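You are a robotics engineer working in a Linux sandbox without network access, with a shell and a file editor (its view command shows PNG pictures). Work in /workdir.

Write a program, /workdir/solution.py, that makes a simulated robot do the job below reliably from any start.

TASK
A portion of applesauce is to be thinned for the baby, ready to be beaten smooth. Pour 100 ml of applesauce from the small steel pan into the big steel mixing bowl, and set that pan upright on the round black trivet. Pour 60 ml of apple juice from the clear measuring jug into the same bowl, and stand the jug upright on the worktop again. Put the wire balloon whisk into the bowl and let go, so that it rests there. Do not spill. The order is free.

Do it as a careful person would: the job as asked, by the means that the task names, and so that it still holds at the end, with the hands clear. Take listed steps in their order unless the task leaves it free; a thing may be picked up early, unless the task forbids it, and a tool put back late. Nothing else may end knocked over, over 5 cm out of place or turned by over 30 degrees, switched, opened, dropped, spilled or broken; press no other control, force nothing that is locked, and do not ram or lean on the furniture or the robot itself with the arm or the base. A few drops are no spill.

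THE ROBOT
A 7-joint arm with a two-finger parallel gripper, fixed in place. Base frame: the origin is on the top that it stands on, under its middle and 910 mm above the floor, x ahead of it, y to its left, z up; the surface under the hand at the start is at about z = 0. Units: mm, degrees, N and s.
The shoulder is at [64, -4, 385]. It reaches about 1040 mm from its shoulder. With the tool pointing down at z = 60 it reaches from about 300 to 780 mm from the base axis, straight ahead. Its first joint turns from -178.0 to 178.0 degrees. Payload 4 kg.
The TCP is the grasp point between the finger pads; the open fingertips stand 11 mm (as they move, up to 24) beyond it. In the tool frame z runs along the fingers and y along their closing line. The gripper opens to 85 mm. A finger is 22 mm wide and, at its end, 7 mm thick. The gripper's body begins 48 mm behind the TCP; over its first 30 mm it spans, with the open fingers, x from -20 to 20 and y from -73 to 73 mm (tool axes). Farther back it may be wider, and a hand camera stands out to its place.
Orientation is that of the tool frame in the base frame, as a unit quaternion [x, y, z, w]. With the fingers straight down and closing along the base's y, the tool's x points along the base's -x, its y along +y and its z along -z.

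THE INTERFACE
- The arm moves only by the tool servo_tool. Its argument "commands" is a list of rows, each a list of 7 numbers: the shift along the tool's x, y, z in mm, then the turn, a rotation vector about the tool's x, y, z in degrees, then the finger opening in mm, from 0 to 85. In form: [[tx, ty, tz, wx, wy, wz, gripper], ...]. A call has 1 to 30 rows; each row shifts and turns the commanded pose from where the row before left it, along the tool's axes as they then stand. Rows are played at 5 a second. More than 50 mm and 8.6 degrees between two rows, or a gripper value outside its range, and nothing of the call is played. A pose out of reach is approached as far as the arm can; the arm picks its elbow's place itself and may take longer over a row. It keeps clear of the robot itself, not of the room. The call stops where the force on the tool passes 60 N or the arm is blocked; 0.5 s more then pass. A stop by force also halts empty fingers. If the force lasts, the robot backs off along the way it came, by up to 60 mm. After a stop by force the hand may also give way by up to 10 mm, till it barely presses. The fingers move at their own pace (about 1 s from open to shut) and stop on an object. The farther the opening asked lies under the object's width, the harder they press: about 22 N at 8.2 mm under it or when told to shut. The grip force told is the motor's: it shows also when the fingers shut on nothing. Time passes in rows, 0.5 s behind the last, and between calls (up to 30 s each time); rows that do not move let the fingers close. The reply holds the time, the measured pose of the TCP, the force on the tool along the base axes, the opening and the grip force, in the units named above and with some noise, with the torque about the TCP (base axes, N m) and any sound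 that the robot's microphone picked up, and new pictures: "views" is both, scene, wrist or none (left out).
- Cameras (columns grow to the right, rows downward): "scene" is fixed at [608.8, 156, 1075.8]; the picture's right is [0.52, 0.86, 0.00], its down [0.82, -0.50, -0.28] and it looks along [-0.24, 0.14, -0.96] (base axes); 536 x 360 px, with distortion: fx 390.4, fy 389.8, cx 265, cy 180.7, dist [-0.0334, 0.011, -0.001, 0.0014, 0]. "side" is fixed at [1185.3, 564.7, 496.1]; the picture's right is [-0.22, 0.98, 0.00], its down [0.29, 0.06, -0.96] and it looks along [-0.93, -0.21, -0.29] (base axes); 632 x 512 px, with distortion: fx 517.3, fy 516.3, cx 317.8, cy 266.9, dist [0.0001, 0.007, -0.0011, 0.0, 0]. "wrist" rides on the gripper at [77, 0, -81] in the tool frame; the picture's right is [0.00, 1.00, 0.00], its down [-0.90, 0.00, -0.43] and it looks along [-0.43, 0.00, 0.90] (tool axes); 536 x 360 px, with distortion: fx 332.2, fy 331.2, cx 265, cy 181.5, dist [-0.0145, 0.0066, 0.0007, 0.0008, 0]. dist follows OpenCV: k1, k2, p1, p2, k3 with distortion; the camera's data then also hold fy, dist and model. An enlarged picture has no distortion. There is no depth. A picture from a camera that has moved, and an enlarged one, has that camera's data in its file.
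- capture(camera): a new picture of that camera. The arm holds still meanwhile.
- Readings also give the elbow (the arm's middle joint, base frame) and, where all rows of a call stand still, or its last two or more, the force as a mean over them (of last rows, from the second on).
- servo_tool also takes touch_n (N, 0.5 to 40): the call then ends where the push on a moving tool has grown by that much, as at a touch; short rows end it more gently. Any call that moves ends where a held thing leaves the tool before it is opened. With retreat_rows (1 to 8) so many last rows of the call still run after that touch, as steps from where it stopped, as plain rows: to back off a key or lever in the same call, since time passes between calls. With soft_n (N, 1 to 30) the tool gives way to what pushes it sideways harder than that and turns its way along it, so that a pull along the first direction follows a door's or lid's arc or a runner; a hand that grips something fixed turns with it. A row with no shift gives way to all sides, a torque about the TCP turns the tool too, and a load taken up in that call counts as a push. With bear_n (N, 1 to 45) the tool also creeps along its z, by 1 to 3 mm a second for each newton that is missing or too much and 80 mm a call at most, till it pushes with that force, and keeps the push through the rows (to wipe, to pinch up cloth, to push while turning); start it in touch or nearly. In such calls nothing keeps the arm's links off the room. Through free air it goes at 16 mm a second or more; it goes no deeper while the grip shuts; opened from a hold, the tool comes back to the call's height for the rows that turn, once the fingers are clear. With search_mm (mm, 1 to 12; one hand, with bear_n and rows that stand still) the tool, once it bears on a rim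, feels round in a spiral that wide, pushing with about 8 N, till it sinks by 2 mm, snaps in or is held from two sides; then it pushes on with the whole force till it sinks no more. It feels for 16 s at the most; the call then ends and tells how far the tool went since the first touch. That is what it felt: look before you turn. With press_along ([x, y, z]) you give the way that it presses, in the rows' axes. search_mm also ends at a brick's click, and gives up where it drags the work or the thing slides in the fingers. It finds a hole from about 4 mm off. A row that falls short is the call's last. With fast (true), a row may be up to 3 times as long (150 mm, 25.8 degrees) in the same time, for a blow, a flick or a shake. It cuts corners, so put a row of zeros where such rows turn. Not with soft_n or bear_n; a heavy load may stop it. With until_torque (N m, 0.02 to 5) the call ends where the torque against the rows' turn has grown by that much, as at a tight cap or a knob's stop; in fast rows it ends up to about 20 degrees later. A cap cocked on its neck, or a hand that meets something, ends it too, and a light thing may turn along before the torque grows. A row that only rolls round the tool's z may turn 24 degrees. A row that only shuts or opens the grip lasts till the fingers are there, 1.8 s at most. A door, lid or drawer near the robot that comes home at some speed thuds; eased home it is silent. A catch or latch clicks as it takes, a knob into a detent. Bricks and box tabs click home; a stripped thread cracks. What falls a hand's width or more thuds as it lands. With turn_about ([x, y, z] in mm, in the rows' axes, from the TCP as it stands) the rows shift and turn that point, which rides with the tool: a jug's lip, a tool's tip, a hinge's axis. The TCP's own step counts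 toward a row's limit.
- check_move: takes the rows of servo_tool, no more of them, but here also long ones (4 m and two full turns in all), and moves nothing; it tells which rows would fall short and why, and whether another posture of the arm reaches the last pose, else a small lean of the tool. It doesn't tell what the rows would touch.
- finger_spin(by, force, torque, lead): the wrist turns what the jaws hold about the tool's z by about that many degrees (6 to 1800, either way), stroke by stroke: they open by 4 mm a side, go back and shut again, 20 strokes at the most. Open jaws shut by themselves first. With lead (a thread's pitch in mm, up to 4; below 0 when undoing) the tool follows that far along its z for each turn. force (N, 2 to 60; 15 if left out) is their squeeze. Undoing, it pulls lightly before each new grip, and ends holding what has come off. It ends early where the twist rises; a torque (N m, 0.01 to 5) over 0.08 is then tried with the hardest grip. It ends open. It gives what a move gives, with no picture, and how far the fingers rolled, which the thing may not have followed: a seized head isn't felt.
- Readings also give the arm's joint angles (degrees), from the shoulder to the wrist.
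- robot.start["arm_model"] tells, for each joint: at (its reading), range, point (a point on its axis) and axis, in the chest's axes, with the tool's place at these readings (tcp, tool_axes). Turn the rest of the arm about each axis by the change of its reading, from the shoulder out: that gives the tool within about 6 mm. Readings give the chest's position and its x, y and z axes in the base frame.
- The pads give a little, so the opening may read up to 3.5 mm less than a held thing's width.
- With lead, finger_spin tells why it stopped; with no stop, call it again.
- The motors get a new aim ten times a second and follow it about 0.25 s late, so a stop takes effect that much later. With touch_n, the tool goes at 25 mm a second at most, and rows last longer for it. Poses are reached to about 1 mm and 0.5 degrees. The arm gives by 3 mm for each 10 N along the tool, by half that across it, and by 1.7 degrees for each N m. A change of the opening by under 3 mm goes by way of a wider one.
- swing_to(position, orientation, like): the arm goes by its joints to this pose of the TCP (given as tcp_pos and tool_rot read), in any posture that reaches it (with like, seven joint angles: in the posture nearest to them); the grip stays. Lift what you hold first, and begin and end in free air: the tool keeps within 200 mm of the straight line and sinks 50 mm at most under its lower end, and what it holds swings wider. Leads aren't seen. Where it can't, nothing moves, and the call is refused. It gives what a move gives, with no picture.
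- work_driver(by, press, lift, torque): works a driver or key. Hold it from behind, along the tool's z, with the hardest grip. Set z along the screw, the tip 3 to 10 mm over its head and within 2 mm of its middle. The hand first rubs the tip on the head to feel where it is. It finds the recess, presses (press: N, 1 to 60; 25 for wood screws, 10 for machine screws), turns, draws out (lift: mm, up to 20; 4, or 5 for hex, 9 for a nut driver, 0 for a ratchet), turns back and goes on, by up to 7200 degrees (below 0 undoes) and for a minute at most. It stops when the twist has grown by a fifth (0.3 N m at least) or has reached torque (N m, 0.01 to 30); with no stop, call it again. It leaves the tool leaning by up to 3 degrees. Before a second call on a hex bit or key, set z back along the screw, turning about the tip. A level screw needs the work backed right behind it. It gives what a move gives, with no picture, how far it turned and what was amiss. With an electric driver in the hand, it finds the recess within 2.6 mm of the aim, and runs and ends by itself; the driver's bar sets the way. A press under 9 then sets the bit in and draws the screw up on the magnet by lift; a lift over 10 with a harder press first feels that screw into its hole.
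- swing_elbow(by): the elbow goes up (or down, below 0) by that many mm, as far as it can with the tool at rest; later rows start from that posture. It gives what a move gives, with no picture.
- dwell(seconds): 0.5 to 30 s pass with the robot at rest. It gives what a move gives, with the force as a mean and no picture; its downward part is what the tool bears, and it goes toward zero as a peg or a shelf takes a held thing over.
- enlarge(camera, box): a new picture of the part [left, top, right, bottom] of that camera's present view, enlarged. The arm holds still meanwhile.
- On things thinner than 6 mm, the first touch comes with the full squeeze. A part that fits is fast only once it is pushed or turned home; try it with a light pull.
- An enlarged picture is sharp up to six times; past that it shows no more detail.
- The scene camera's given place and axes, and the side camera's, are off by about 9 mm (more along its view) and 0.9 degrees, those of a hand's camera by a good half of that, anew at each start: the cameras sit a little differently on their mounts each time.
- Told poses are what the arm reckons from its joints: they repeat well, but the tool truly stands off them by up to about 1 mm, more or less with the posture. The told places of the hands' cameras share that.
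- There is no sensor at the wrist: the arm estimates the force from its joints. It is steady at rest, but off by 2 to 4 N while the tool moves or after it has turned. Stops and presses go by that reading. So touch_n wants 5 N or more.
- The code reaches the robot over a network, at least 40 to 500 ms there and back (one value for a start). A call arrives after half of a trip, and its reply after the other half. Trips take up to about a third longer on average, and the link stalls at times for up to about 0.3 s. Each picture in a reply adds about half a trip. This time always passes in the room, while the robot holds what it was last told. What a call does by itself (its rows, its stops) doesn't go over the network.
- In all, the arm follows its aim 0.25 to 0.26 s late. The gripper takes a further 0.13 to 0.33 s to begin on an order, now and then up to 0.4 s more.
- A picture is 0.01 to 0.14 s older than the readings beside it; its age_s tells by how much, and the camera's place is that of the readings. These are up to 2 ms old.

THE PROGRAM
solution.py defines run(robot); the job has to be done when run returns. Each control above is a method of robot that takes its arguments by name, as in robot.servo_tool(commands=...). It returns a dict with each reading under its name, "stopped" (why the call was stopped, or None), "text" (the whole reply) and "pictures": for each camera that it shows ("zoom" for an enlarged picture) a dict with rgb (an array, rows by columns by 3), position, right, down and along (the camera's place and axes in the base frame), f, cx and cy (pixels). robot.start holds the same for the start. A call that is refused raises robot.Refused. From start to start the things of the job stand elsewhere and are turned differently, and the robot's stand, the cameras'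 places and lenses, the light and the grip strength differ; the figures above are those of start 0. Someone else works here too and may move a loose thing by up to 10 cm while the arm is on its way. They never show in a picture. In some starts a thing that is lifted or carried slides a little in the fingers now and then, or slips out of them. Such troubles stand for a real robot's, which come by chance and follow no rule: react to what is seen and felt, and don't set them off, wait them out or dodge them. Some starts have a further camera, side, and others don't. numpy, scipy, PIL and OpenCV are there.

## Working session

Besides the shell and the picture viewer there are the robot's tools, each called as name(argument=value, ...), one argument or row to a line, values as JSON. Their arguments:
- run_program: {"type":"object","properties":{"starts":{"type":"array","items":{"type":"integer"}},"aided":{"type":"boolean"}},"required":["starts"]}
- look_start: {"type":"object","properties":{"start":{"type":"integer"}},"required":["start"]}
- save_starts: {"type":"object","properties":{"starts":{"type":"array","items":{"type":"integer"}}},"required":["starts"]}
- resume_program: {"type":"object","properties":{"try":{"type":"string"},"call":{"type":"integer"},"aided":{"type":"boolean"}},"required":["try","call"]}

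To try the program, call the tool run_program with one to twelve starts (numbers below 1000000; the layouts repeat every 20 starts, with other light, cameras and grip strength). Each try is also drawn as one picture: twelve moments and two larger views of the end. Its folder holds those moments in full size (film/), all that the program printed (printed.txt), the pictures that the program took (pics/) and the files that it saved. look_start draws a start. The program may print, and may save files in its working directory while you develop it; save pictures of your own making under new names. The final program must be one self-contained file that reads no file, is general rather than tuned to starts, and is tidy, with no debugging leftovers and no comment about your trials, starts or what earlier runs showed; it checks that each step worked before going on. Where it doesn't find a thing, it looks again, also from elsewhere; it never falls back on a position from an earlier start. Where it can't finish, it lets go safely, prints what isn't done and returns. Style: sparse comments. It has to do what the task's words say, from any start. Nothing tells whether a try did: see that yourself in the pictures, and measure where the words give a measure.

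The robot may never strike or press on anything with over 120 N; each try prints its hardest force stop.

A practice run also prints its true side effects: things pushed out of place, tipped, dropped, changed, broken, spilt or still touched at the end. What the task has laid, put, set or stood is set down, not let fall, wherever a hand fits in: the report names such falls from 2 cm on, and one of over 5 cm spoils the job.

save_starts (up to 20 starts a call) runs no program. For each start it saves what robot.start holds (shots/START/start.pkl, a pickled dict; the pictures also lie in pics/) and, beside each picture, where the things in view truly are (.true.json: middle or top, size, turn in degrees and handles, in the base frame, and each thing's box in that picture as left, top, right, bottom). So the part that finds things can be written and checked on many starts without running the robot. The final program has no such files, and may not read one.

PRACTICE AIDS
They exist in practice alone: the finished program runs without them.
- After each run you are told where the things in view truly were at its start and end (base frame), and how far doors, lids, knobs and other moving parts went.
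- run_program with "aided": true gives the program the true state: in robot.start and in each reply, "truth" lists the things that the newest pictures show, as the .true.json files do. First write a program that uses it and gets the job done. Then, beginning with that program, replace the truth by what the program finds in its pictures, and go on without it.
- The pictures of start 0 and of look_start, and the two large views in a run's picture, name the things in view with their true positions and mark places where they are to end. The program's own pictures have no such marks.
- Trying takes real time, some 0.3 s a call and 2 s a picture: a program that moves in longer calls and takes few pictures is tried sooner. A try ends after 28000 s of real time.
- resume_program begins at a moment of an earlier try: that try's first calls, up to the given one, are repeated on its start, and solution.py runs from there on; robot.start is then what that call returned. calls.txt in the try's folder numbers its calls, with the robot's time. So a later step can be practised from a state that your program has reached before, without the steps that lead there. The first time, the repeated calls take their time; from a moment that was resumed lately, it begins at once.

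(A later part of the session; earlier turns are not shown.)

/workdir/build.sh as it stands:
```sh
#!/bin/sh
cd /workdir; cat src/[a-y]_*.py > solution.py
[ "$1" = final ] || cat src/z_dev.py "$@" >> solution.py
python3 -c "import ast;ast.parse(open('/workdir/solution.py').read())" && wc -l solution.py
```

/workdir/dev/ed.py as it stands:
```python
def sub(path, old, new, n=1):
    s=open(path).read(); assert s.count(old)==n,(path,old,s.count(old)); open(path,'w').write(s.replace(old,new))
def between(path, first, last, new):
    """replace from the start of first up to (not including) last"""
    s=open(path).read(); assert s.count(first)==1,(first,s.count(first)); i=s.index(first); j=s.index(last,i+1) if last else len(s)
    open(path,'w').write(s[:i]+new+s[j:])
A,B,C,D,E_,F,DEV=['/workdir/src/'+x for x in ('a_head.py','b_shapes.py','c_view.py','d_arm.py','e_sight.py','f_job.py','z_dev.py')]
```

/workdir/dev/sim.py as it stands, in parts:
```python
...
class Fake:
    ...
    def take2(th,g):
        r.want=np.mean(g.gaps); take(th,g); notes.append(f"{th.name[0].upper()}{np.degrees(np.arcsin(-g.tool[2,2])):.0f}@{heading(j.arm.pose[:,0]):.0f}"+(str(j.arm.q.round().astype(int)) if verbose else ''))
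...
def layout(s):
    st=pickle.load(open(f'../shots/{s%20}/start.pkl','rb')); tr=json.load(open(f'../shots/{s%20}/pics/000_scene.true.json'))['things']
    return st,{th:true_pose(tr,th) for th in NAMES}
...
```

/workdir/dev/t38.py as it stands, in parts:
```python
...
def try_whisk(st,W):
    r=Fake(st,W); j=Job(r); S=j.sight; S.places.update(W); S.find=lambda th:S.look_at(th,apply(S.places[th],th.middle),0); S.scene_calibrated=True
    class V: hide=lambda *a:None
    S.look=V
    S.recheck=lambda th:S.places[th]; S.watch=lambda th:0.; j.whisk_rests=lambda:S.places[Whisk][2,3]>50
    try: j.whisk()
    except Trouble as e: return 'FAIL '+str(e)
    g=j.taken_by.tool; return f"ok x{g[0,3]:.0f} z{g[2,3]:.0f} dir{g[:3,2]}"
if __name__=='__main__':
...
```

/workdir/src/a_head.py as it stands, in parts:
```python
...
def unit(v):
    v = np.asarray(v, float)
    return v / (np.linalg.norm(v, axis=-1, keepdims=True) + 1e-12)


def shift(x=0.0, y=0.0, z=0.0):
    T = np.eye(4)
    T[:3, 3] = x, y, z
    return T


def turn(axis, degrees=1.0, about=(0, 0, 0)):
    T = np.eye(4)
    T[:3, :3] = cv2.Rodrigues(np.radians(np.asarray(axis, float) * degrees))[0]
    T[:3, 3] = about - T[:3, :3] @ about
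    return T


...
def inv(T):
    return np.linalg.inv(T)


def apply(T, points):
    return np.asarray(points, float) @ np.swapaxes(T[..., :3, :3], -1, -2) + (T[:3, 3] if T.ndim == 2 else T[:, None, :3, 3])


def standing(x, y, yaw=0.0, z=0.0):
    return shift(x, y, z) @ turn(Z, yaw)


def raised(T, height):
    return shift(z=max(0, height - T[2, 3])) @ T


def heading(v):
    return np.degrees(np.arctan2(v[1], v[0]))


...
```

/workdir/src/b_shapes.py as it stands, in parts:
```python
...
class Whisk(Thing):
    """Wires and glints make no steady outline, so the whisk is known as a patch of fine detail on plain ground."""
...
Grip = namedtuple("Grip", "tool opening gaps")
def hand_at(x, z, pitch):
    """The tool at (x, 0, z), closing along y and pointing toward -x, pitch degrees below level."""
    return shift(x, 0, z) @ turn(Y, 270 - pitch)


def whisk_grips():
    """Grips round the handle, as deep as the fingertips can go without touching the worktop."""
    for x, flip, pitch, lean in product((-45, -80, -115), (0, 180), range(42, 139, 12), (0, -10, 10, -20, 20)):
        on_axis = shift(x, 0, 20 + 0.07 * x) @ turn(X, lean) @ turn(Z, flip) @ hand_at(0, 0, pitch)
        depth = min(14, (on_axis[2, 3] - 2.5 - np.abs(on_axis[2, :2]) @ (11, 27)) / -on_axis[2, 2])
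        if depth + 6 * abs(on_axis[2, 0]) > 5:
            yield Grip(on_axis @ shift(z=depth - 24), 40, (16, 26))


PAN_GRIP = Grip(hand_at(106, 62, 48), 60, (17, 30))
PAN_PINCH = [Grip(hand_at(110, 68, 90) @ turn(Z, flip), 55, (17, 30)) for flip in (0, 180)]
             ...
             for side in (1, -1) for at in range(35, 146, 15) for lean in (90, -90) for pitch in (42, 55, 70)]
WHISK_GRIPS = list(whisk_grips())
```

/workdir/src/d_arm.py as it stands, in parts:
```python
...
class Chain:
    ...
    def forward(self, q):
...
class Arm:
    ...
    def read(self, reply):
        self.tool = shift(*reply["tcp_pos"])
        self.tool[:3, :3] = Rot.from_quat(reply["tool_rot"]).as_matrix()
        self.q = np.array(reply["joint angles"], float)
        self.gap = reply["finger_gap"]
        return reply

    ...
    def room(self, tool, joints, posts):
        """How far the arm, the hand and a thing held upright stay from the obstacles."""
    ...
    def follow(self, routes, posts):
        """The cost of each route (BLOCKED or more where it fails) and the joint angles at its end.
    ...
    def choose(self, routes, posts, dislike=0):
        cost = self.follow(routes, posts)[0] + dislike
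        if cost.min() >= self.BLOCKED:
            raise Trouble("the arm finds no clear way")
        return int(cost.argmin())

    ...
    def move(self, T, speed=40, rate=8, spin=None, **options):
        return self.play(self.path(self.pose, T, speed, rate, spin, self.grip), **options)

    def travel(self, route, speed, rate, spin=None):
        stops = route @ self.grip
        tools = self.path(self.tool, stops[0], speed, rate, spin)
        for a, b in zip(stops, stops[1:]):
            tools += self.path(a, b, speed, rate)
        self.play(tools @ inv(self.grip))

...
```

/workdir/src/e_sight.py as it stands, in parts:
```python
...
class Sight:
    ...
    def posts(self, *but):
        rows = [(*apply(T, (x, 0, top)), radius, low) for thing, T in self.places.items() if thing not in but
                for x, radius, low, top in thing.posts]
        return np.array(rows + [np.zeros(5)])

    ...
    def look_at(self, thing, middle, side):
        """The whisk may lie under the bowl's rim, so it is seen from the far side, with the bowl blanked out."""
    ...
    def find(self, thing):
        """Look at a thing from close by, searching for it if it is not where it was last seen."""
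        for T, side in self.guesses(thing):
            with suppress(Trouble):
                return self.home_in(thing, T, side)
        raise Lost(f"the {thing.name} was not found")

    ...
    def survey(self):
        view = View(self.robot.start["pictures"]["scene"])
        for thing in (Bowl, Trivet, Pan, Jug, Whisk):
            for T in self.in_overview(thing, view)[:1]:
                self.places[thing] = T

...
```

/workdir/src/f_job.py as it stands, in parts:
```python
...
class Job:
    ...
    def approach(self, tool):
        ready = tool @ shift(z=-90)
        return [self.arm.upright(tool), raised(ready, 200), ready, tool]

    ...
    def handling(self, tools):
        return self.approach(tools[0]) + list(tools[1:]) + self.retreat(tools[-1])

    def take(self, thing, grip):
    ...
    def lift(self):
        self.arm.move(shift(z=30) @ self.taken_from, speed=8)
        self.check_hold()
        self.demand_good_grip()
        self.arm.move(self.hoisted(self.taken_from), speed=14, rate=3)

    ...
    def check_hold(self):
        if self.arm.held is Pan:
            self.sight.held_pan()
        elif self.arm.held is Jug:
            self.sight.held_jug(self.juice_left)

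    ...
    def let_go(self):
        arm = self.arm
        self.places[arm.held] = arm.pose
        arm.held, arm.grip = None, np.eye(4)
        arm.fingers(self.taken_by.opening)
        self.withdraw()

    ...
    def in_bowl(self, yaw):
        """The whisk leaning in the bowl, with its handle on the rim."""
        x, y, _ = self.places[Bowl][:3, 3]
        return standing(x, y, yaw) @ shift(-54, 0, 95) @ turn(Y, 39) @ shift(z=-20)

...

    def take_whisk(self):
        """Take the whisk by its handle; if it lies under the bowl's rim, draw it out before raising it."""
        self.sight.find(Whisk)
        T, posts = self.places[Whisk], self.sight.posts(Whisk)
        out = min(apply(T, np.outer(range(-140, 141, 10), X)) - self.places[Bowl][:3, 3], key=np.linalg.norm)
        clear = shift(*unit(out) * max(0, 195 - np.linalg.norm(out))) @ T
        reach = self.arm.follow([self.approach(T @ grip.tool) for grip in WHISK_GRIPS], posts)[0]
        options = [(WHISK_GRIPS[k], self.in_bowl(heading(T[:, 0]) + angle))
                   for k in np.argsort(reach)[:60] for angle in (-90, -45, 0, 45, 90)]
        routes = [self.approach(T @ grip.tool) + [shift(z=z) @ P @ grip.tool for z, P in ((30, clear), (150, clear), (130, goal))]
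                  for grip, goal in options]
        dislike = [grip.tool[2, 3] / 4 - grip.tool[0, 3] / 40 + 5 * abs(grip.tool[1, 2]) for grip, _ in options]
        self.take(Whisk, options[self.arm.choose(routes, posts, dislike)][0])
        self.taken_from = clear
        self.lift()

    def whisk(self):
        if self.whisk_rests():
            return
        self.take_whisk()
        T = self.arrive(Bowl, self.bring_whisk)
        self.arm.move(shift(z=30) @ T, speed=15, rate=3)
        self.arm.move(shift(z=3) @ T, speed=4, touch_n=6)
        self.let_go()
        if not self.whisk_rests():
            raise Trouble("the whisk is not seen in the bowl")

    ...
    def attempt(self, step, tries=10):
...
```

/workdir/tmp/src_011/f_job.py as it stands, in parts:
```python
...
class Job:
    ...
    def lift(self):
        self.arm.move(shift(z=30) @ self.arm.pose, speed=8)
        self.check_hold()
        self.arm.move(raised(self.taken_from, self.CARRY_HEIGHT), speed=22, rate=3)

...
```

```bash
cd /workdir/dev; cat > t46.py <<'EOF'
from t38 import *
import traceback
for s,d in ((3,(179,-54)),(0,(163,-53)),(17,(150,-37)),(2,(142,0))):
    st,W=layout(s); b=W[Bowl][:3,3]; W[Pan]=standing(*W[Trivet][:2,3],-100,18); W[Jug]=standing(340,655,-110); T=W[Whisk]=standing(*(b[:2]+d),-90)
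    r=Fake(st,W); j=Job(r); j.places.update(W); a=j.arm; posts=j.sight.posts(Whisk)
    print(d,try_whisk(st,W))
    rows=[]
    for g in WHISK_GRIPS:
        tool=T@g.tool
        c0,q=a.follow([j.approach(tool)],posts[-1:]); c1,_=a.follow([j.approach(tool)],posts)
        rows.append((-a.room(tool[None],a.chain.forward(q)[2],posts)[0],f"x{g.tool[0,3]:.0f} dir{tool[:3,2]} cam{tool[:3,0]} free {c0[0]:.1f} with {c1[0]:.1f}"))
    for m,t in sorted(rows)[:12]: print('   ',round(-m,1),t)
EOF
python3 t46.py
```

```text
(179, -54) FAIL the arm finds no clear way
    33.0 x-131 dir[-0.   -0.74 -0.67] cam[-0.   -0.67  0.74] free 1006.0 with 1006.0
    33.0 x-131 dir[ 0.   -0.74 -0.67] cam[-0.    0.67 -0.74] free 1006.0 with 1006.0
    22.6 x-127 dir[ 0.   -0.59 -0.81] cam[-0.    0.81 -0.59] free 1006.0 with 1006.0
    22.6 x-127 dir[-0.   -0.59 -0.81] cam[-0.   -0.81  0.59] free 1006.0 with 1006.0
    13.0 x-123 dir[ 0.   -0.41 -0.91] cam[-0.    0.91 -0.41] free 1006.6 with 1006.6
    13.0 x-123 dir[-0.   -0.41 -0.91] cam[-0.   -0.91  0.41] free 1006.6 with 1006.6
    12.0 x-94 dir[ 0.   -0.74 -0.67] cam[-0.    0.67 -0.74] free 1004.8 with 1004.8
    12.0 x-94 dir[-0.   -0.74 -0.67] cam[-0.   -0.67  0.74] free 1004.8 with 1004.8
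    10.4 x-29 dir[-0.12  0.74 -0.66] cam[-0.13 -0.67 -0.73] free 0.8 with 2.2
    10.4 x-29 dir[-0.12  0.74 -0.66] cam[0.13 0.67 0.73] free 0.8 with 2.2
    9.9 x-45 dir[-0.34  0.   -0.94] cam[-0. -1. -0.] free 0.2 with 1.7
    9.9 x-45 dir[-0.34 -0.   -0.94] cam[-0.  1. -0.] free 0.2 with 1.7
(163, -53) FAIL the arm finds no clear way
    22.4 x-131 dir[ 0.   -0.74 -0.67] cam[-0.    0.67 -0.74] free 1006.1 with 1006.1
    22.4 x-131 dir[-0.   -0.74 -0.67] cam[-0.   -0.67  0.74] free 1006.1 with 1006.1
    11.2 x-127 dir[ 0.   -0.59 -0.81] cam[-0.    0.81 -0.59] free 1006.0 with 1006.0
    11.2 x-127 dir[-0.   -0.59 -0.81] cam[-0.   -0.81  0.59] free 1006.0 with 1006.0
    0.8 x-123 dir[ 0.   -0.41 -0.91] cam[-0.    0.91 -0.41] free 1006.2 with 1006.2
    0.8 x-123 dir[-0.   -0.41 -0.91] cam[-0.   -0.91  0.41] free 1006.2 with 1006.2
    -0.2 x-94 dir[ 0.   -0.74 -0.67] cam[-0.    0.67 -0.74] free 1006.1 with 1006.1
    -0.2 x-94 dir[-0.   -0.74 -0.67] cam[-0.   -0.67  0.74] free 1006.1 with 1006.1
    -3.9 x-29 dir[-0.12  0.74 -0.66] cam[-0.13 -0.67 -0.73] free 0.9 with 1004.9
    -3.9 x-29 dir[-0.12  0.74 -0.66] cam[0.13 0.67 0.73] free 0.9 with 1004.9
    -6.1 x-45 dir[-0.34  0.   -0.94] cam[-0. -1. -0.] free 0.2 with 1004.2
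    -6.1 x-45 dir[-0.34 -0.   -0.94] cam[-0.  1. -0.] free 0.2 with 1004.2
(150, -37) FAIL the arm finds no clear way
    23.1 x-131 dir[-0.   -0.74 -0.67] cam[-0.   -0.67  0.74] free 1006.0 with 1006.0
    13.3 x-127 dir[-0.   -0.59 -0.81] cam[-0.   -0.81  0.59] free 1006.0 with 1006.0
    12.8 x-127 dir[ 0.   -0.59 -0.81] cam[-0.    0.81 -0.59] free 1006.0 with 1006.0
    7.7 x-131 dir[ 0.   -0.74 -0.67] cam[-0.    0.67 -0.74] free 1006.0 with 1006.0
    1.5 x-123 dir[ 0.   -0.41 -0.91] cam[-0.    0.91 -0.41] free 1006.3 with 1006.3
    1.5 x-123 dir[-0.   -0.41 -0.91] cam[-0.   -0.91  0.41] free 1006.3 with 1006.3
    -0.6 x-94 dir[ 0.   -0.74 -0.67] cam[-0.    0.67 -0.74] free 1004.6 with 1004.6
    -0.6 x-94 dir[-0.   -0.74 -0.67] cam[-0.   -0.67  0.74] free 1004.6 with 1004.6
    -9.1 x-118 dir[ 0.   -0.21 -0.98] cam[-0.    0.98 -0.21] free 0.2 with 1004.2
    -9.1 x-118 dir[-0.   -0.21 -0.98] cam[-0.   -0.98  0.21] free 0.2 with 1004.2
    -11.1 x-90 dir[ 0.   -0.59 -0.81] cam[-0.    0.81 -0.59] free 1006.0 with 1006.0
    -11.1 x-90 dir[-0.   -0.59 -0.81] cam[-0.   -0.81  0.59] free 1006.0 with 1006.0
(142, 0) ok x-118 z28 dir[ 0.21  0.   -0.98]
    19.4 x-123 dir[-0.   -0.41 -0.91] cam[-0.   -0.91  0.41] free 1007.2 with 1007.2
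    16.4 x-94 dir[-0.   -0.74 -0.67] cam[-0.   -0.67  0.74] free 1006.1 with 1006.1
    15.5 x-127 dir[-0.   -0.59 -0.81] cam[-0.   -0.81  0.59] free 1006.1 with 1006.1
    11.8 x-118 dir[ 0.   -0.21 -0.98] cam[-0.    0.98 -0.21] free 0.5 with 1.6
    8.4 x-90 dir[-0.   -0.59 -0.81] cam[-0.   -0.81  0.59] free 1006.0 with 1006.0
    7.0 x-131 dir[-0.   -0.74 -0.67] cam[-0.   -0.67  0.74] free 1006.2 with 1006.2
    5.2 x-90 dir[ 0.   -0.59 -0.81] cam[-0.    0.81 -0.59] free 1006.0 with 1006.0
    4.6 x-123 dir[ 0.   -0.41 -0.91] cam[-0.    0.91 -0.41] free 1007.2 with 1007.2
    4.5 x-88 dir[-0.16 -0.41 -0.9 ] cam[ 0.07 -0.91  0.4 ] free 1006.0 with 1006.0
    4.5 x-88 dir[-0.16 -0.41 -0.9 ] cam[-0.07  0.91 -0.4 ] free 1006.0 with 1006.0
    3.1 x-118 dir[-0.   -0.21 -0.98] cam[-0.   -0.98  0.21] free 0.5 with 3.5
    2.8 x-131 dir[ 0.   -0.74 -0.67] cam[-0.    0.67 -0.74] free 1006.2 with 1006.2
```

```bash
cd /workdir/dev; python3 - <<'EOF'
from ed import *
sub(B,"product((-45, -80, -115)","product((-45, -85, -122)")
sub(B,"abs(on_axis[2, 0]) > 5:","abs(on_axis[2, 0]) > 4:")
sub(F,"((30, clear), (150, clear), (130, goal))]","stops]")
between(F,"        options = [(WHISK_GRIPS[k]","        dislike = [grip.tool[2, 3] / 4",'''        options = [(WHISK_GRIPS[k], self.in_bowl(heading(T[:, 0]) + angle))
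                   for k in np.argsort(reach)[:50] for angle in range(-150, 151, 30)]
        routes = [self.approach(T @ grip.tool)
                  + [shift(z=z) @ stop @ grip.tool for z, stop in ((30, clear), (150, clear), (130, goal), (0, goal))]
                  for grip, goal in options]
''')
EOF
export OMP_NUM_THREADS=1 OPENBLAS_NUM_THREADS=1; (python3 t38.py 0 >/tmp/a.txt & python3 t38.py 1 > /tmp/b.txt; wait); sort /tmp/a.txt /tmp/b.txt
```

```text
[125.  19.] 14 [338.0, 642.0, 168.0] ok x-122 z26 dir[ 0.  0. -1.] 1
[126.  49.] 8 [339.0, 693.0, -108.0] ok x-118 z28 dir[-0.21  0.   -0.98] 1
[128. -25.] 14 [338.0, 642.0, 168.0] FAIL the arm finds no clear way 1
[131.  28.] 18 [338.0, 655.0, -108.0] ok x-122 z26 dir[ 0.  0. -1.] 1
[133. -28.] 8 [339.0, 693.0, -108.0] FAIL the arm finds no clear way 1
[133. 102.] 19 [338.0, 704.0, -108.0] ok x-114 z29 dir[-0.41  0.   -0.91] 1
[134.  65.] 9 [345.0, 639.0, -120.0] ok x-118 z28 dir[-0.21  0.   -0.98] 2
[135.  36.] 14 [338.0, 642.0, 168.0] FAIL the arm finds no clear way 1
[135.  52.] 3 [342.0, 665.0, -108.0] ok x-122 z26 dir[ 0.  0. -1.] 2
[136.  36.] 7 [330.0, 683.0, -108.0] ok x-122 z26 dir[ 0.  0. -1.] 1
[136. 103.] 17 [346.0, 640.0, -120.0] ok x-81 z33 dir[-0.21 -0.17 -0.96] 2
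[137.  24.] 10 [340.0, 655.0, -132.0] ok x-122 z26 dir[ 0.  0. -1.] 1
[138.  59.] 4 [339.0, 643.0, -108.0] ok x-118 z28 dir[-0.21  0.   -0.98] 1
[138. -35.] 11 [338.0, 658.0, -96.0] FAIL the arm finds no clear way 1
[138. -36.] 9 [345.0, 639.0, -120.0] FAIL the arm finds no clear way 1
[139.  15.] 3 [342.0, 665.0, -108.0] ok x-122 z26 dir[ 0.  0. -1.] 1
[139. -15.] 11 [338.0, 658.0, -96.0] FAIL the arm finds no clear way 1
[139. 105.] 7 [330.0, 683.0, -108.0] ok x-118 z28 dir[-0.21  0.   -0.98] 2
[141.  64.] 14 [338.0, 642.0, 168.0] ok x-118 z28 dir[-0.21  0.   -0.98] 2
[142.  -0.] 2 [343.0, 648.0, -120.0] FAIL the arm finds no clear way 1
[142.  26.] 12 [343.0, 696.0, -120.0] ok x-118 z28 dir[-0.21  0.   -0.98] 2
[142.  60.] 9 [345.0, 639.0, -120.0] ok x-85 z26 dir[ 0.  0. -1.] 1
[145.  -3.] 17 [346.0, 640.0, -120.0] ok x-122 z31 dir[ 0.   -0.17 -0.98] 1
[146.  30.] 17 [346.0, 640.0, -120.0] ok x-122 z26 dir[ 0.  0. -1.] 2
[147.   2.] 3 [342.0, 665.0, -108.0] ok x-122 z31 dir[ 0.   -0.17 -0.98] 1
[150. -37.] 17 [346.0, 640.0, -120.0] FAIL the arm finds no clear way 1
[151. -38.] 12 [343.0, 696.0, -120.0] FAIL the arm finds no clear way 1
[151. 106.] 3 [342.0, 665.0, -108.0] ok x-114 z29 dir[-0.41  0.   -0.91] 2
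[152.  47.] 18 [338.0, 655.0, -108.0] ok x-122 z26 dir[ 0.  0. -1.] 2
[154.  61.] 4 [339.0, 643.0, -108.0] ok x-118 z28 dir[-0.21  0.   -0.98] 2
[155.  68.] 19 [338.0, 704.0, -108.0] ok x-118 z28 dir[-0.21  0.   -0.98] 2
[157.  63.] 14 [338.0, 642.0, 168.0] ok x-118 z28 dir[-0.21  0.   -0.98] 2
[157. -23.] 13 [414.0, 699.0, -144.0] ok x-126 z28 dir[ 0.21  0.   -0.98] 1
[158.  64.] 8 [339.0, 693.0, -108.0] ok x-118 z28 dir[-0.21  0.   -0.98] 2
[158.  98.] 5 [340.0, 641.0, 168.0] ok x-114 z29 dir[-0.41  0.   -0.91] 2
[158. -49.] 14 [338.0, 642.0, 168.0] FAIL the arm finds no clear way 1
[161. 111.] 18 [338.0, 655.0, -108.0] ok x-114 z29 dir[-0.41  0.   -0.91] 3
[163.  97.] 17 [346.0, 640.0, -120.0] ok x-114 z29 dir[-0.41  0.   -0.91] 2
[163. -53.] 0 [339.0, 657.0, -108.0] FAIL the arm finds no clear way 1
[164.  42.] 15 [343.0, 647.0, -96.0] ok x-122 z26 dir[ 0.  0. -1.] 2
[164. -31.] 17 [346.0, 640.0, -120.0] ok x-126 z28 dir[ 0.21  0.   -0.98] 1
[170.  74.] 2 [343.0, 648.0, -120.0] ok x-118 z28 dir[-0.21  0.   -0.98] 2
[172. 131.] 15 [343.0, 647.0, -96.0] ok x-114 z29 dir[-0.41  0.   -0.91] 2
[175. 116.] 2 [343.0, 648.0, -120.0] ok x-114 z29 dir[-0.41  0.   -0.91] 2
[175. 163.] 15 [343.0, 647.0, -96.0] ok x-78 z29 dir[-0.41  0.   -0.91] 2
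[176. -31.] 17 [346.0, 640.0, -120.0] ok x-122 z26 dir[ 0.  0. -1.] 2
[176. 105.] 6 [364.0, 636.0, -132.0] ok x-82 z28 dir[-0.21  0.   -0.98] 2
[176. 117.] 10 [340.0, 655.0, -132.0] ok x-114 z29 dir[-0.41  0.   -0.91] 2
[178. 126.] 3 [342.0, 665.0, -108.0] ok x-114 z29 dir[-0.41  0.   -0.91] 2
[179. -54.] 3 [342.0, 665.0, -108.0] FAIL the arm finds no clear way 1
```

```bash
cd /workdir/dev; python3 - <<'EOF'
from ed import *
between(B,"def whisk_grips():","PAN_GRIP =",'''def whisk_grips(places, pitches):
    """Grips at these places along the whisk, as deep as the fingertips can go without touching the worktop."""
    for x, flip, pitch, lean in product(places, (0, 180), pitches, (0, -10, 10, -20, 20)):
        half = np.interp(x, *Whisk.profile.T)
        on_axis = shift(x, 0, 20 + 0.07 * x) @ turn(X, lean) @ turn(Z, flip) @ hand_at(0, 0, pitch)
        depth = min(14, (on_axis[2, 3] - 2.5 - np.abs(on_axis[2, :2]) @ (11, half + 16.5)) / -on_axis[2, 2])
        if depth + 6 * abs(on_axis[2, 0]) > 4:
            yield Grip(on_axis @ shift(z=depth - 24), 2 * half + 19, (1.5 * half, 2 * half + 5))


''')
sub(B,"WHISK_GRIPS = list(whisk_grips())","""WHISK_GRIPS = list(whisk_grips((-45, -110), range(66, 115, 12)))
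WHISK_PINCH = list(whisk_grips((-45, -85, -120, 97), range(54, 127, 12)))""")
between(F,"    def take_whisk(self):","    def whisk(self):",'''    def draw_out_whisk(self):
        """Where the whisk lies under the bowl's rim, draw it out and lay it down with its handle past the bowl."""
        T = self.places[Whisk]
        bowl = apply(inv(T), self.places[Bowl][:3, 3])
        out = np.clip(bowl[0], -140, 140) * X - bowl
        if np.linalg.norm(out) > 182:
            return False
        step = shift(*198 * unit(out) - out + (bowl[0] - 30) * (-100 < bowl[0] < 30) * X)
        routes = [self.handling([T @ grip.tool, T @ step @ grip.tool]) for grip in WHISK_PINCH]
        dislike = [6 * (grip.tool[0, 3] > 0) + 5 * abs(grip.tool[1, 2]) + 5 * grip.tool[2, 2] for grip in WHISK_PINCH]
        self.take(Whisk, WHISK_PINCH[self.arm.choose(routes, self.sight.posts(Whisk), dislike)])
        self.arm.travel([self.taken_from @ way for way in (shift(z=4), shift(z=4) @ step, step)], 8, 3)
        self.let_go()
        return True

    def take_whisk(self):
        for _ in range(4):
            self.sight.find(Whisk)
            if not self.draw_out_whisk():
                break
        T = self.places[Whisk]
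        options = [(grip, self.in_bowl(heading(T[:, 0]) + angle)) for grip in WHISK_GRIPS for angle in (-90, -45, 0, 45, 90)]
        routes = [self.approach(T @ grip.tool) + [raised(T, self.CARRY_HEIGHT) @ grip.tool, shift(z=130) @ goal @ grip.tool]
                  for grip, goal in options]
        dislike = [grip.tool[2, 3] / 4 - grip.tool[0, 3] / 40 + 5 * abs(grip.tool[1, 2]) for grip, _ in options]
        self.take(Whisk, options[self.arm.choose(routes, self.sight.posts(Whisk), dislike)][0])
        self.lift()

''')
sub(F,"self.arm.move(shift(z=30) @ self.taken_from, speed=8)\n        self.check_hold()","self.arm.move(shift(z=30) @ self.arm.pose, speed=8)\n        self.check_hold()")
sub(F,"5 * grip.tool[2, 2] for grip in WHISK_PINCH","5 * (1 + grip.tool[2, 2]) for grip in WHISK_PINCH")
s=open('t38.py').read()
s=s.replace("    try: j.whisk()","    notes=[]; take=j.take\n    def take2(th,g): r.want=np.mean(g.gaps); take(th,g); notes.append(f'x{g.tool[0,3]:.0f} dir{g.tool[:3,2]}')\n    j.take=take2\n    try: j.whisk()").replace("return 'FAIL '+str(e)","return f'FAIL {e} {notes}'").replace('''g=j.taken_by.tool; return f"ok x{g[0,3]:.0f} z{g[2,3]:.0f} dir{g[:3,2]}"''','return notes')
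open('t38.py','w').write(s)
EOF
export OMP_NUM_THREADS=1 OPENBLAS_NUM_THREADS=1; (python3 t38.py 0 >/tmp/a.txt & python3 t38.py 1 > /tmp/b.txt; wait); sort /tmp/a.txt /tmp/b.txt | sed 's/  */ /g'
```

```text
[125. 19.] 14 [338.0, 642.0, 168.0] ['x-120 dir[ 0. 0. -1.]', 'x-47 dir[ 0.21 0. -0.98]'] 1
[126. 49.] 8 [339.0, 693.0, -108.0] ['x-116 dir[-0.21 0. -0.98]', 'x-45 dir[-0. 0. -1.]'] 2
[128. -25.] 14 [338.0, 642.0, 168.0] ['x101 dir[-0.41 0. -0.91]', 'x-45 dir[ 0. 0. -1.]'] 2
[131. 28.] 18 [338.0, 655.0, -108.0] ['x-120 dir[ 0. 0. -1.]', 'x-45 dir[ 0. 0. -1.]'] 1
[133. -28.] 8 [339.0, 693.0, -108.0] ['x101 dir[-0.41 0. -0.91]', 'x-45 dir[ 0. 0. -1.]'] 1
[133. 102.] 19 [338.0, 704.0, -108.0] ['x-82 dir[-0.21 0. -0.98]', 'x-43 dir[-0.21 0. -0.98]'] 1
[134. 65.] 9 [345.0, 639.0, -120.0] ['x-81 dir[-0.21 -0.17 -0.96]', 'x-45 dir[ 0. 0. -1.]'] 2
[135. 36.] 14 [338.0, 642.0, 168.0] ['x109 dir[-0.59 -0.28 -0.76]', 'x-45 dir[ 0. 0. -1.]'] 1
[135. 52.] 3 [342.0, 665.0, -108.0] ['x-120 dir[ 0. 0. -1.]', 'x-45 dir[ 0. 0. -1.]'] 2
[136. 36.] 7 [330.0, 683.0, -108.0] ['x-120 dir[ 0. 0. -1.]', 'x-45 dir[ 0. 0. -1.]'] 1
[136. 103.] 17 [346.0, 640.0, -120.0] ['x-45 dir[ 0. 0. -1.]', 'x-45 dir[ 0. 0. -1.]'] 2
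[137. 24.] 10 [340.0, 655.0, -132.0] ['x-120 dir[ 0. 0. -1.]', 'x-45 dir[ 0. 0. -1.]'] 1
[138. 59.] 4 [339.0, 643.0, -108.0] ['x-85 dir[ 0. 0. -1.]', 'x-45 dir[ 0. 0. -1.]'] 1
[138. -35.] 11 [338.0, 658.0, -96.0] ['x99 dir[-0.21 0. -0.98]', 'x-45 dir[ 0. 0. -1.]'] 1
[138. -36.] 9 [345.0, 639.0, -120.0] ['x101 dir[-0.41 0. -0.91]', 'x-47 dir[ 0.21 -0. -0.98]'] 1
[139. 15.] 3 [342.0, 665.0, -108.0] ['x-120 dir[ 0. 0. -1.]', 'x-47 dir[ 0.21 -0. -0.98]'] 1
[139. -15.] 11 [338.0, 658.0, -96.0] ['x101 dir[-0.41 0. -0.91]', 'x-45 dir[ 0. 0. -1.]'] 2
[139. 105.] 7 [330.0, 683.0, -108.0] ['x-116 dir[-0.21 0. -0.98]', 'x-45 dir[ 0. 0. -1.]'] 2
[141. 64.] 14 [338.0, 642.0, 168.0] ['x-85 dir[ 0. 0. -1.]', 'x-45 dir[ 0. 0. -1.]'] 2
[142. -0.] 2 [343.0, 648.0, -120.0] ['x101 dir[-0.41 0. -0.91]', 'x-45 dir[ 0. 0. -1.]'] 1
[142. 26.] 12 [343.0, 696.0, -120.0] ['x-120 dir[ 0. 0.17 -0.98]', 'x-45 dir[ 0. 0. -1.]'] 2
[142. 60.] 9 [345.0, 639.0, -120.0] ['x-85 dir[ 0. 0. -1.]', 'x-45 dir[ 0. 0. -1.]'] 2
[145. -3.] 17 [346.0, 640.0, -120.0] ['x101 dir[-0.41 -0.16 -0.9 ]', 'x-47 dir[ 0.21 -0. -0.98]'] 1
[146. 30.] 17 [346.0, 640.0, -120.0] ['x-120 dir[ 0. 0. -1.]', 'x-45 dir[ 0. 0. -1.]'] 2
[147. 2.] 3 [342.0, 665.0, -108.0] ['x-120 dir[ 0. 0. -1.]', 'x-45 dir[ 0. 0. -1.]'] 1
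[150. -37.] 17 [346.0, 640.0, -120.0] ['x99 dir[-0.21 0. -0.98]', 'x-45 dir[ 0. 0. -1.]'] 1
[151. -38.] 12 [343.0, 696.0, -120.0] ['x99 dir[-0.21 0. -0.98]', 'x-45 dir[ 0. 0. -1.]'] 1
[151. 106.] 3 [342.0, 665.0, -108.0] ['x-45 dir[ 0. 0. -1.]', 'x-45 dir[ 0. 0. -1.]'] 2
[152. 47.] 18 [338.0, 655.0, -108.0] ['x-85 dir[ 0. 0. -1.]', 'x-45 dir[ 0. 0. -1.]'] 1
[154. 61.] 4 [339.0, 643.0, -108.0] ['x-85 dir[ 0. 0. -1.]', 'x-45 dir[ 0. 0. -1.]'] 2
[155. 68.] 19 [338.0, 704.0, -108.0] ['x-116 dir[-0.21 0. -0.98]', 'x-43 dir[-0.21 0. -0.98]'] 2
[157. 63.] 14 [338.0, 642.0, 168.0] ['x-116 dir[-0.21 0. -0.98]', 'x-45 dir[ 0. 0. -1.]'] 2
[157. -23.] 13 [414.0, 699.0, -144.0] ['x99 dir[-0.21 0. -0.98]', 'x-47 dir[ 0.21 0. -0.98]'] 1
[158. 64.] 8 [339.0, 693.0, -108.0] ['x-116 dir[-0.21 0. -0.98]', 'x-43 dir[-0.21 0. -0.98]'] 1
[158. 98.] 5 [340.0, 641.0, 168.0] ['x-45 dir[ 0. 0. -1.]', 'x-45 dir[ 0. 0. -1.]'] 2
[158. -49.] 14 [338.0, 642.0, 168.0] ['x99 dir[-0.21 0. -0.98]', 'x-45 dir[ 0. 0. -1.]'] 2
[161. 111.] 18 [338.0, 655.0, -108.0] ['x-45 dir[ 0. 0. -1.]', 'x-45 dir[ 0. 0. -1.]'] 1
[163. 97.] 17 [346.0, 640.0, -120.0] ['x-45 dir[ 0. 0. -1.]', 'x-45 dir[ 0. 0. -1.]'] 1
[163. -53.] 0 [339.0, 657.0, -108.0] ['x99 dir[-0.21 0. -0.98]', 'x-45 dir[ 0. 0. -1.]'] 2
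[164. 42.] 15 [343.0, 647.0, -96.0] ['x-120 dir[ 0. 0. -1.]', 'x-45 dir[ 0. 0. -1.]'] 1
[164. -31.] 17 [346.0, 640.0, -120.0] ['x99 dir[-0.21 0. -0.98]', 'x-47 dir[ 0.21 -0. -0.98]'] 2
[170. 74.] 2 [343.0, 648.0, -120.0] ['x-116 dir[-0.21 0. -0.98]', 'x-45 dir[ 0. 0. -1.]'] 1
[172. 131.] 15 [343.0, 647.0, -96.0] ['x-43 dir[-0.21 0. -0.98]', 'x-43 dir[-0.21 0. -0.98]'] 1
[175. 116.] 2 [343.0, 648.0, -120.0] ['x-45 dir[ 0. 0. -1.]'] 1
[175. 163.] 15 [343.0, 647.0, -96.0] ['x-43 dir[-0.21 0. -0.98]'] 1
[176. -31.] 17 [346.0, 640.0, -120.0] ['x-120 dir[-0. 0. -1.]', 'x-47 dir[ 0.21 -0. -0.98]'] 2
[176. 105.] 6 [364.0, 636.0, -132.0] ['x-45 dir[-0. 0. -1.]', 'x-45 dir[ 0. 0. -1.]'] 2
[176. 117.] 10 [340.0, 655.0, -132.0] ['x-45 dir[ 0. 0. -1.]'] 1
[178. 126.] 3 [342.0, 665.0, -108.0] ['x-45 dir[ 0. 0. -1.]'] 1
[179. -54.] 3 [342.0, 665.0, -108.0] ['x-41 dir[-0.21 -0.33 -0.92]', 'x-45 dir[ 0. 0. -1.]'] 2
```

```bash
cd /workdir; cat > dev/x_under.py <<'EOF'


def make_job(spy):
    job = Job(spy)
    S, arm = job.sight, job.arm
    rng = np.random.default_rng(int(abs(spy.start['pictures']['scene']['position'][0]) * 100))
    plain = locate

    def loud(thing, view, centre, span, count=3):
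        out = plain(thing, view, centre, span, count)
        if thing is Whisk:
            print('  locate', spy.n, [(T[:2, 3].round(), round(heading(T[:, 0])), round(float(f), 2)) for T, f in out])
        return out
    globals()['locate'] = loud

    def place():
        S.find(Bowl)
        S.find(Whisk)
        T = S.places[Whisk]
        goal = standing(*(S.places[Bowl][:2, 3] + job.d), -90 + rng.uniform(-5, 5))
        routes = [job.handling([T @ g.tool, goal @ g.tool]) for g in WHISK_PINCH]
        job.take(Whisk, WHISK_PINCH[arm.choose(routes, S.posts(Whisk), [16 * (g.tool[0, 3] > 0) for g in WHISK_PINCH])])
        arm.travel([shift(z=4) @ arm.pose, shift(z=4) @ goal, goal], 8, 3)
        job.let_go()

    def back():
        for _ in range(4):
            S.find(Whisk)
            if not job.draw_out_whisk():
                break

    def go():
        S.survey()
        job.attempt(S.calibrate_wrist)
        S.find(Bowl)
        b = S.places[Bowl][:3, 3]
        for d in ((-290, -90, 0), (-400, 90, 0)):
            with suppress(Trouble):
                loud(Whisk, S.look_at(Whisk, b + d, 0), b + d, 150)
        for job.d in ((rng.uniform(140, 160), rng.uniform(-50, -20)), (rng.uniform(132, 160), rng.uniform(0, 100))):
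            print('PLACE', job.d)
            job.attempt(place, 2)
            print('BACK')
            job.attempt(back, 3)
    job.run = go
    return job
EOF
./build.sh dev/x_under.py
```

```text
1648 solution.py
```

run_program(
  starts=[1002,1008,1006,1011,1007],
  aided=true,
)

```text
start 1002: the program ran to its end; ended at 203 s after 75 calls; force stops 0; side effects: none; picture: runs/024_start1002/film.png
truly, at the start (base frame, mm): milk pan middle [406.0, -24.0, 49.0], turned -103.0 degrees; steel mixing bowl middle [310.0, 390.0, 63.0], turned -90.0 degrees; trivet top [130.0, 610.0, 18.0], turned -90.0 degrees; measuring jug middle [407.0, 702.0, 73.0], turned -22.0 degrees; main worktop top [110.0, 114.0, 0.0], turned -90.0 degrees; whisk middle [510.0, 420.0, 27.0], turned -90.0 degrees; trivet middle [130.0, 610.0, 9.0], turned -90.0 degrees
truly, at the end (base frame, mm): milk pan middle [406.0, -24.0, 49.0], turned -103.0 degrees; steel mixing bowl middle [310.0, 390.0, 63.0], turned -90.0 degrees; trivet top [130.0, 610.0, 18.0], turned -90.0 degrees; measuring jug middle [407.0, 702.0, 73.0], turned -22.0 degrees; whisk middle [517.0, 481.0, 27.0], turned -95.0 degrees
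truly, parts that move: front right burner knob turns from 0 (shut) to 245 (open) degrees: 230 at the start, 230 to 230 on the way, 230 at the end; back right burner knob turns from 0 (shut) to 245 (open) degrees: 0 at the start, 0 to 0 on the way, 0 at the end; blender rotor turns from 0 (shut) to 360 (open) degrees: 0 at the start, 0 to 0 on the way, 0 at the end; blender button slides from 0 (shut) to 3 (open) mm: -0 at the start, -0 to -0 on the way, -0 at the end
PLACE (155.53614602549294, -20.58605922034663)
BACK
PLACE (143.2724153481179, 90.11116073069145)
BACK
end 75 202.7

start 1008: the program ran to its end; ended at 214 s after 75 calls; force stops 0; side effects: none; picture: runs/024_start1008/film.png
truly, at the start (base frame, mm): milk pan middle [433.0, 136.0, 49.0], turned 155.0 degrees; steel mixing bowl middle [310.0, 440.0, 63.0], turned -90.0 degrees; trivet top [130.0, 660.0, 18.0], turned -90.0 degrees; measuring jug middle [504.0, 772.0, 73.0], turned -2.0 degrees; main worktop top [110.0, 164.0, 0.0], turned -90.0 degrees; whisk middle [510.0, 470.0, 27.0], turned -90.0 degrees; blender plug middle [220.0, 103.0, 69.0], turned 180.0 degrees
truly, at the end (base frame, mm): milk pan middle [433.0, 136.0, 49.0], turned 155.0 degrees; steel mixing bowl middle [310.0, 440.0, 63.0], turned -90.0 degrees; trivet top [130.0, 660.0, 18.0], turned -90.0 degrees; measuring jug middle [504.0, 772.0, 73.0], turned -2.0 degrees; main worktop top [110.0, 164.0, 0.0], turned -90.0 degrees; whisk middle [506.0, 475.0, 27.0], turned -89.0 degrees
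truly, parts that move: front right burner knob turns from 0 (shut) to 245 (open) degrees: 230 at the start, 230 to 230 on the way, 230 at the end; back right burner knob turns from 0 (shut) to 245 (open) degrees: 0 at the start, 0 to 0 on the way, 0 at the end; blender button slides from 0 (shut) to 3 (open) mm: -0 at the start, -0 to -0 on the way, -0 at the end; blender rotor turns from 0 (shut) to 360 (open) degrees: 0 at the start, 0 to 0 on the way, 0 at the end
PLACE (153.15159659429494, -39.43439424544687)
BACK
PLACE (140.86143391423525, 22.56541823504734)
BACK
end 75 213.8

start 1006: the program ran to its end; ended at 290 s after 89 calls; force stops 0; side effects: none; picture: runs/024_start1006/film.png
truly, at the start (base frame, mm): milk pan middle [463.0, 28.0, 49.0], turned -86.0 degrees; steel mixing bowl middle [310.0, 390.0, 63.0], turned -90.0 degrees; trivet top [130.0, 610.0, 18.0], turned -90.0 degrees; measuring jug middle [460.0, 682.0, 73.0], turned 155.0 degrees; main worktop top [110.0, 114.0, 0.0], turned -90.0 degrees; whisk middle [510.0, 420.0, 27.0], turned -90.0 degrees; blender rotor middle [157.0, 346.0, 32.0], turned to 0.0 degrees (shut 0.0, open 360.0)
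truly, at the end (base frame, mm): milk pan middle [463.0, 28.0, 49.0], turned -86.0 degrees; steel mixing bowl middle [310.0, 390.0, 63.0], turned -90.0 degrees; trivet top [130.0, 610.0, 18.0], turned -90.0 degrees; measuring jug middle [460.0, 682.0, 73.0], turned 155.0 degrees; main worktop top [110.0, 114.0, 0.0], turned -90.0 degrees; whisk middle [468.0, 459.0, 27.0], turned -88.0 degrees; lid middle [250.0, -180.0, 93.0], turned -90.0 degrees
truly, parts that move: blender rotor turns from 0 (shut) to 360 (open) degrees: 0 at the start, 0 to 0 on the way, 0 at the end; front right burner knob turns from 0 (shut) to 245 (open) degrees: 230 at the start, 230 to 230 on the way, 230 at the end; back right burner knob turns from 0 (shut) to 245 (open) degrees: 0 at the start, 0 to 0 on the way, 0 at the end; blender button slides from 0 (shut) to 3 (open) mm: -0 at the start, -0 to -0 on the way, -0 at the end; dial turns from 0 (shut) to 355 (open) degrees: 0 at the start, 0 to 0 on the way, 0 at the end
PLACE (151.8483231222017, -24.607194935509217)
BACK
PLACE (157.857814334995, 60.22340027771086)
BACK
back: the whisk was not found
end 89 289.4

start 1011: the program ran to its end; ended at 228 s after 82 calls; force stops 0; side effects: none; picture: runs/024_start1011/film.png
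truly, at the start (base frame, mm): milk pan middle [405.0, 39.0, 49.0], turned -60.0 degrees; steel mixing bowl middle [310.0, 390.0, 63.0], turned -90.0 degrees; trivet top [130.0, 610.0, 18.0], turned -90.0 degrees; measuring jug middle [438.0, 726.0, 73.0], turned -130.0 degrees; main worktop top [110.0, 114.0, 0.0], turned -90.0 degrees; whisk middle [536.0, 391.0, 27.0], turned -86.0 degrees; blender plug middle [220.0, 53.0, 69.0], turned 180.0 degrees
truly, at the end (base frame, mm): milk pan middle [405.0, 39.0, 49.0], turned -60.0 degrees; steel mixing bowl middle [310.0, 390.0, 63.0], turned -90.0 degrees; trivet top [130.0, 610.0, 18.0], turned -90.0 degrees; measuring jug middle [438.0, 726.0, 73.0], turned -130.0 degrees; main worktop top [110.0, 114.0, 0.0], turned -90.0 degrees; whisk middle [506.0, 479.0, 27.0], turned -89.0 degrees
truly, parts that move: front right burner knob turns from 0 (shut) to 245 (open) degrees: 230 at the start, 230 to 230 on the way, 230 at the end; blender button slides from 0 (shut) to 3 (open) mm: -0 at the start, -0 to -0 on the way, -0 at the end; blender rotor turns from 0 (shut) to 360 (open) degrees: 0 at the start, 0 to 0 on the way, 0 at the end; back right burner knob turns from 0 (shut) to 245 (open) degrees: 0 at the start, 0 to 0 on the way, 0 at the end
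PLACE (151.87096780369671, -33.15031804428496)
BACK
PLACE (147.08064586805273, 79.58447783395445)
BACK
end 82 227.5

start 1007: the program ran to its end; ended at 220 s after 75 calls; force stops 0; side effects: none; picture: runs/024_start1007/film.png
truly, at the start (base frame, mm): milk pan middle [416.0, 40.0, 49.0], turned 172.0 degrees; steel mixing bowl middle [310.0, 390.0, 63.0], turned -90.0 degrees; trivet top [130.0, 610.0, 18.0], turned -90.0 degrees; measuring jug middle [355.0, 733.0, 73.0], turned 3.0 degrees; main worktop top [110.0, 114.0, 0.0], turned -90.0 degrees; whisk middle [510.0, 420.0, 27.0], turned -90.0 degrees; blender rotor middle [157.0, 346.0, 32.0], turned to 0.0 degrees (shut 0.0, open 360.0)
truly, at the end (base frame, mm): milk pan middle [416.0, 40.0, 49.0], turned 172.0 degrees; steel mixing bowl middle [310.0, 390.0, 63.0], turned -90.0 degrees; trivet top [130.0, 610.0, 18.0], turned -90.0 degrees; measuring jug middle [355.0, 733.0, 73.0], turned 3.0 degrees; main worktop top [110.0, 114.0, 0.0], turned -90.0 degrees; whisk middle [508.0, 456.0, 27.0], turned -90.0 degrees
truly, parts that move: blender rotor turns from 0 (shut) to 360 (open) degrees: 0 at the start, 0 to 0 on the way, 0 at the end; front right burner knob turns from 0 (shut) to 245 (open) degrees: 230 at the start, 230 to 230 on the way, 230 at the end; blender button slides from 0 (shut) to 3 (open) mm: -0 at the start, -0 to -0 on the way, -0 at the end; back right burner knob turns from 0 (shut) to 245 (open) degrees: 0 at the start, 0 to 0 on the way, 0 at the end
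PLACE (143.41057383343053, -32.481913379731814)
BACK
PLACE (138.4343424862982, 62.16156341683714)
BACK
end 75 219.9
```

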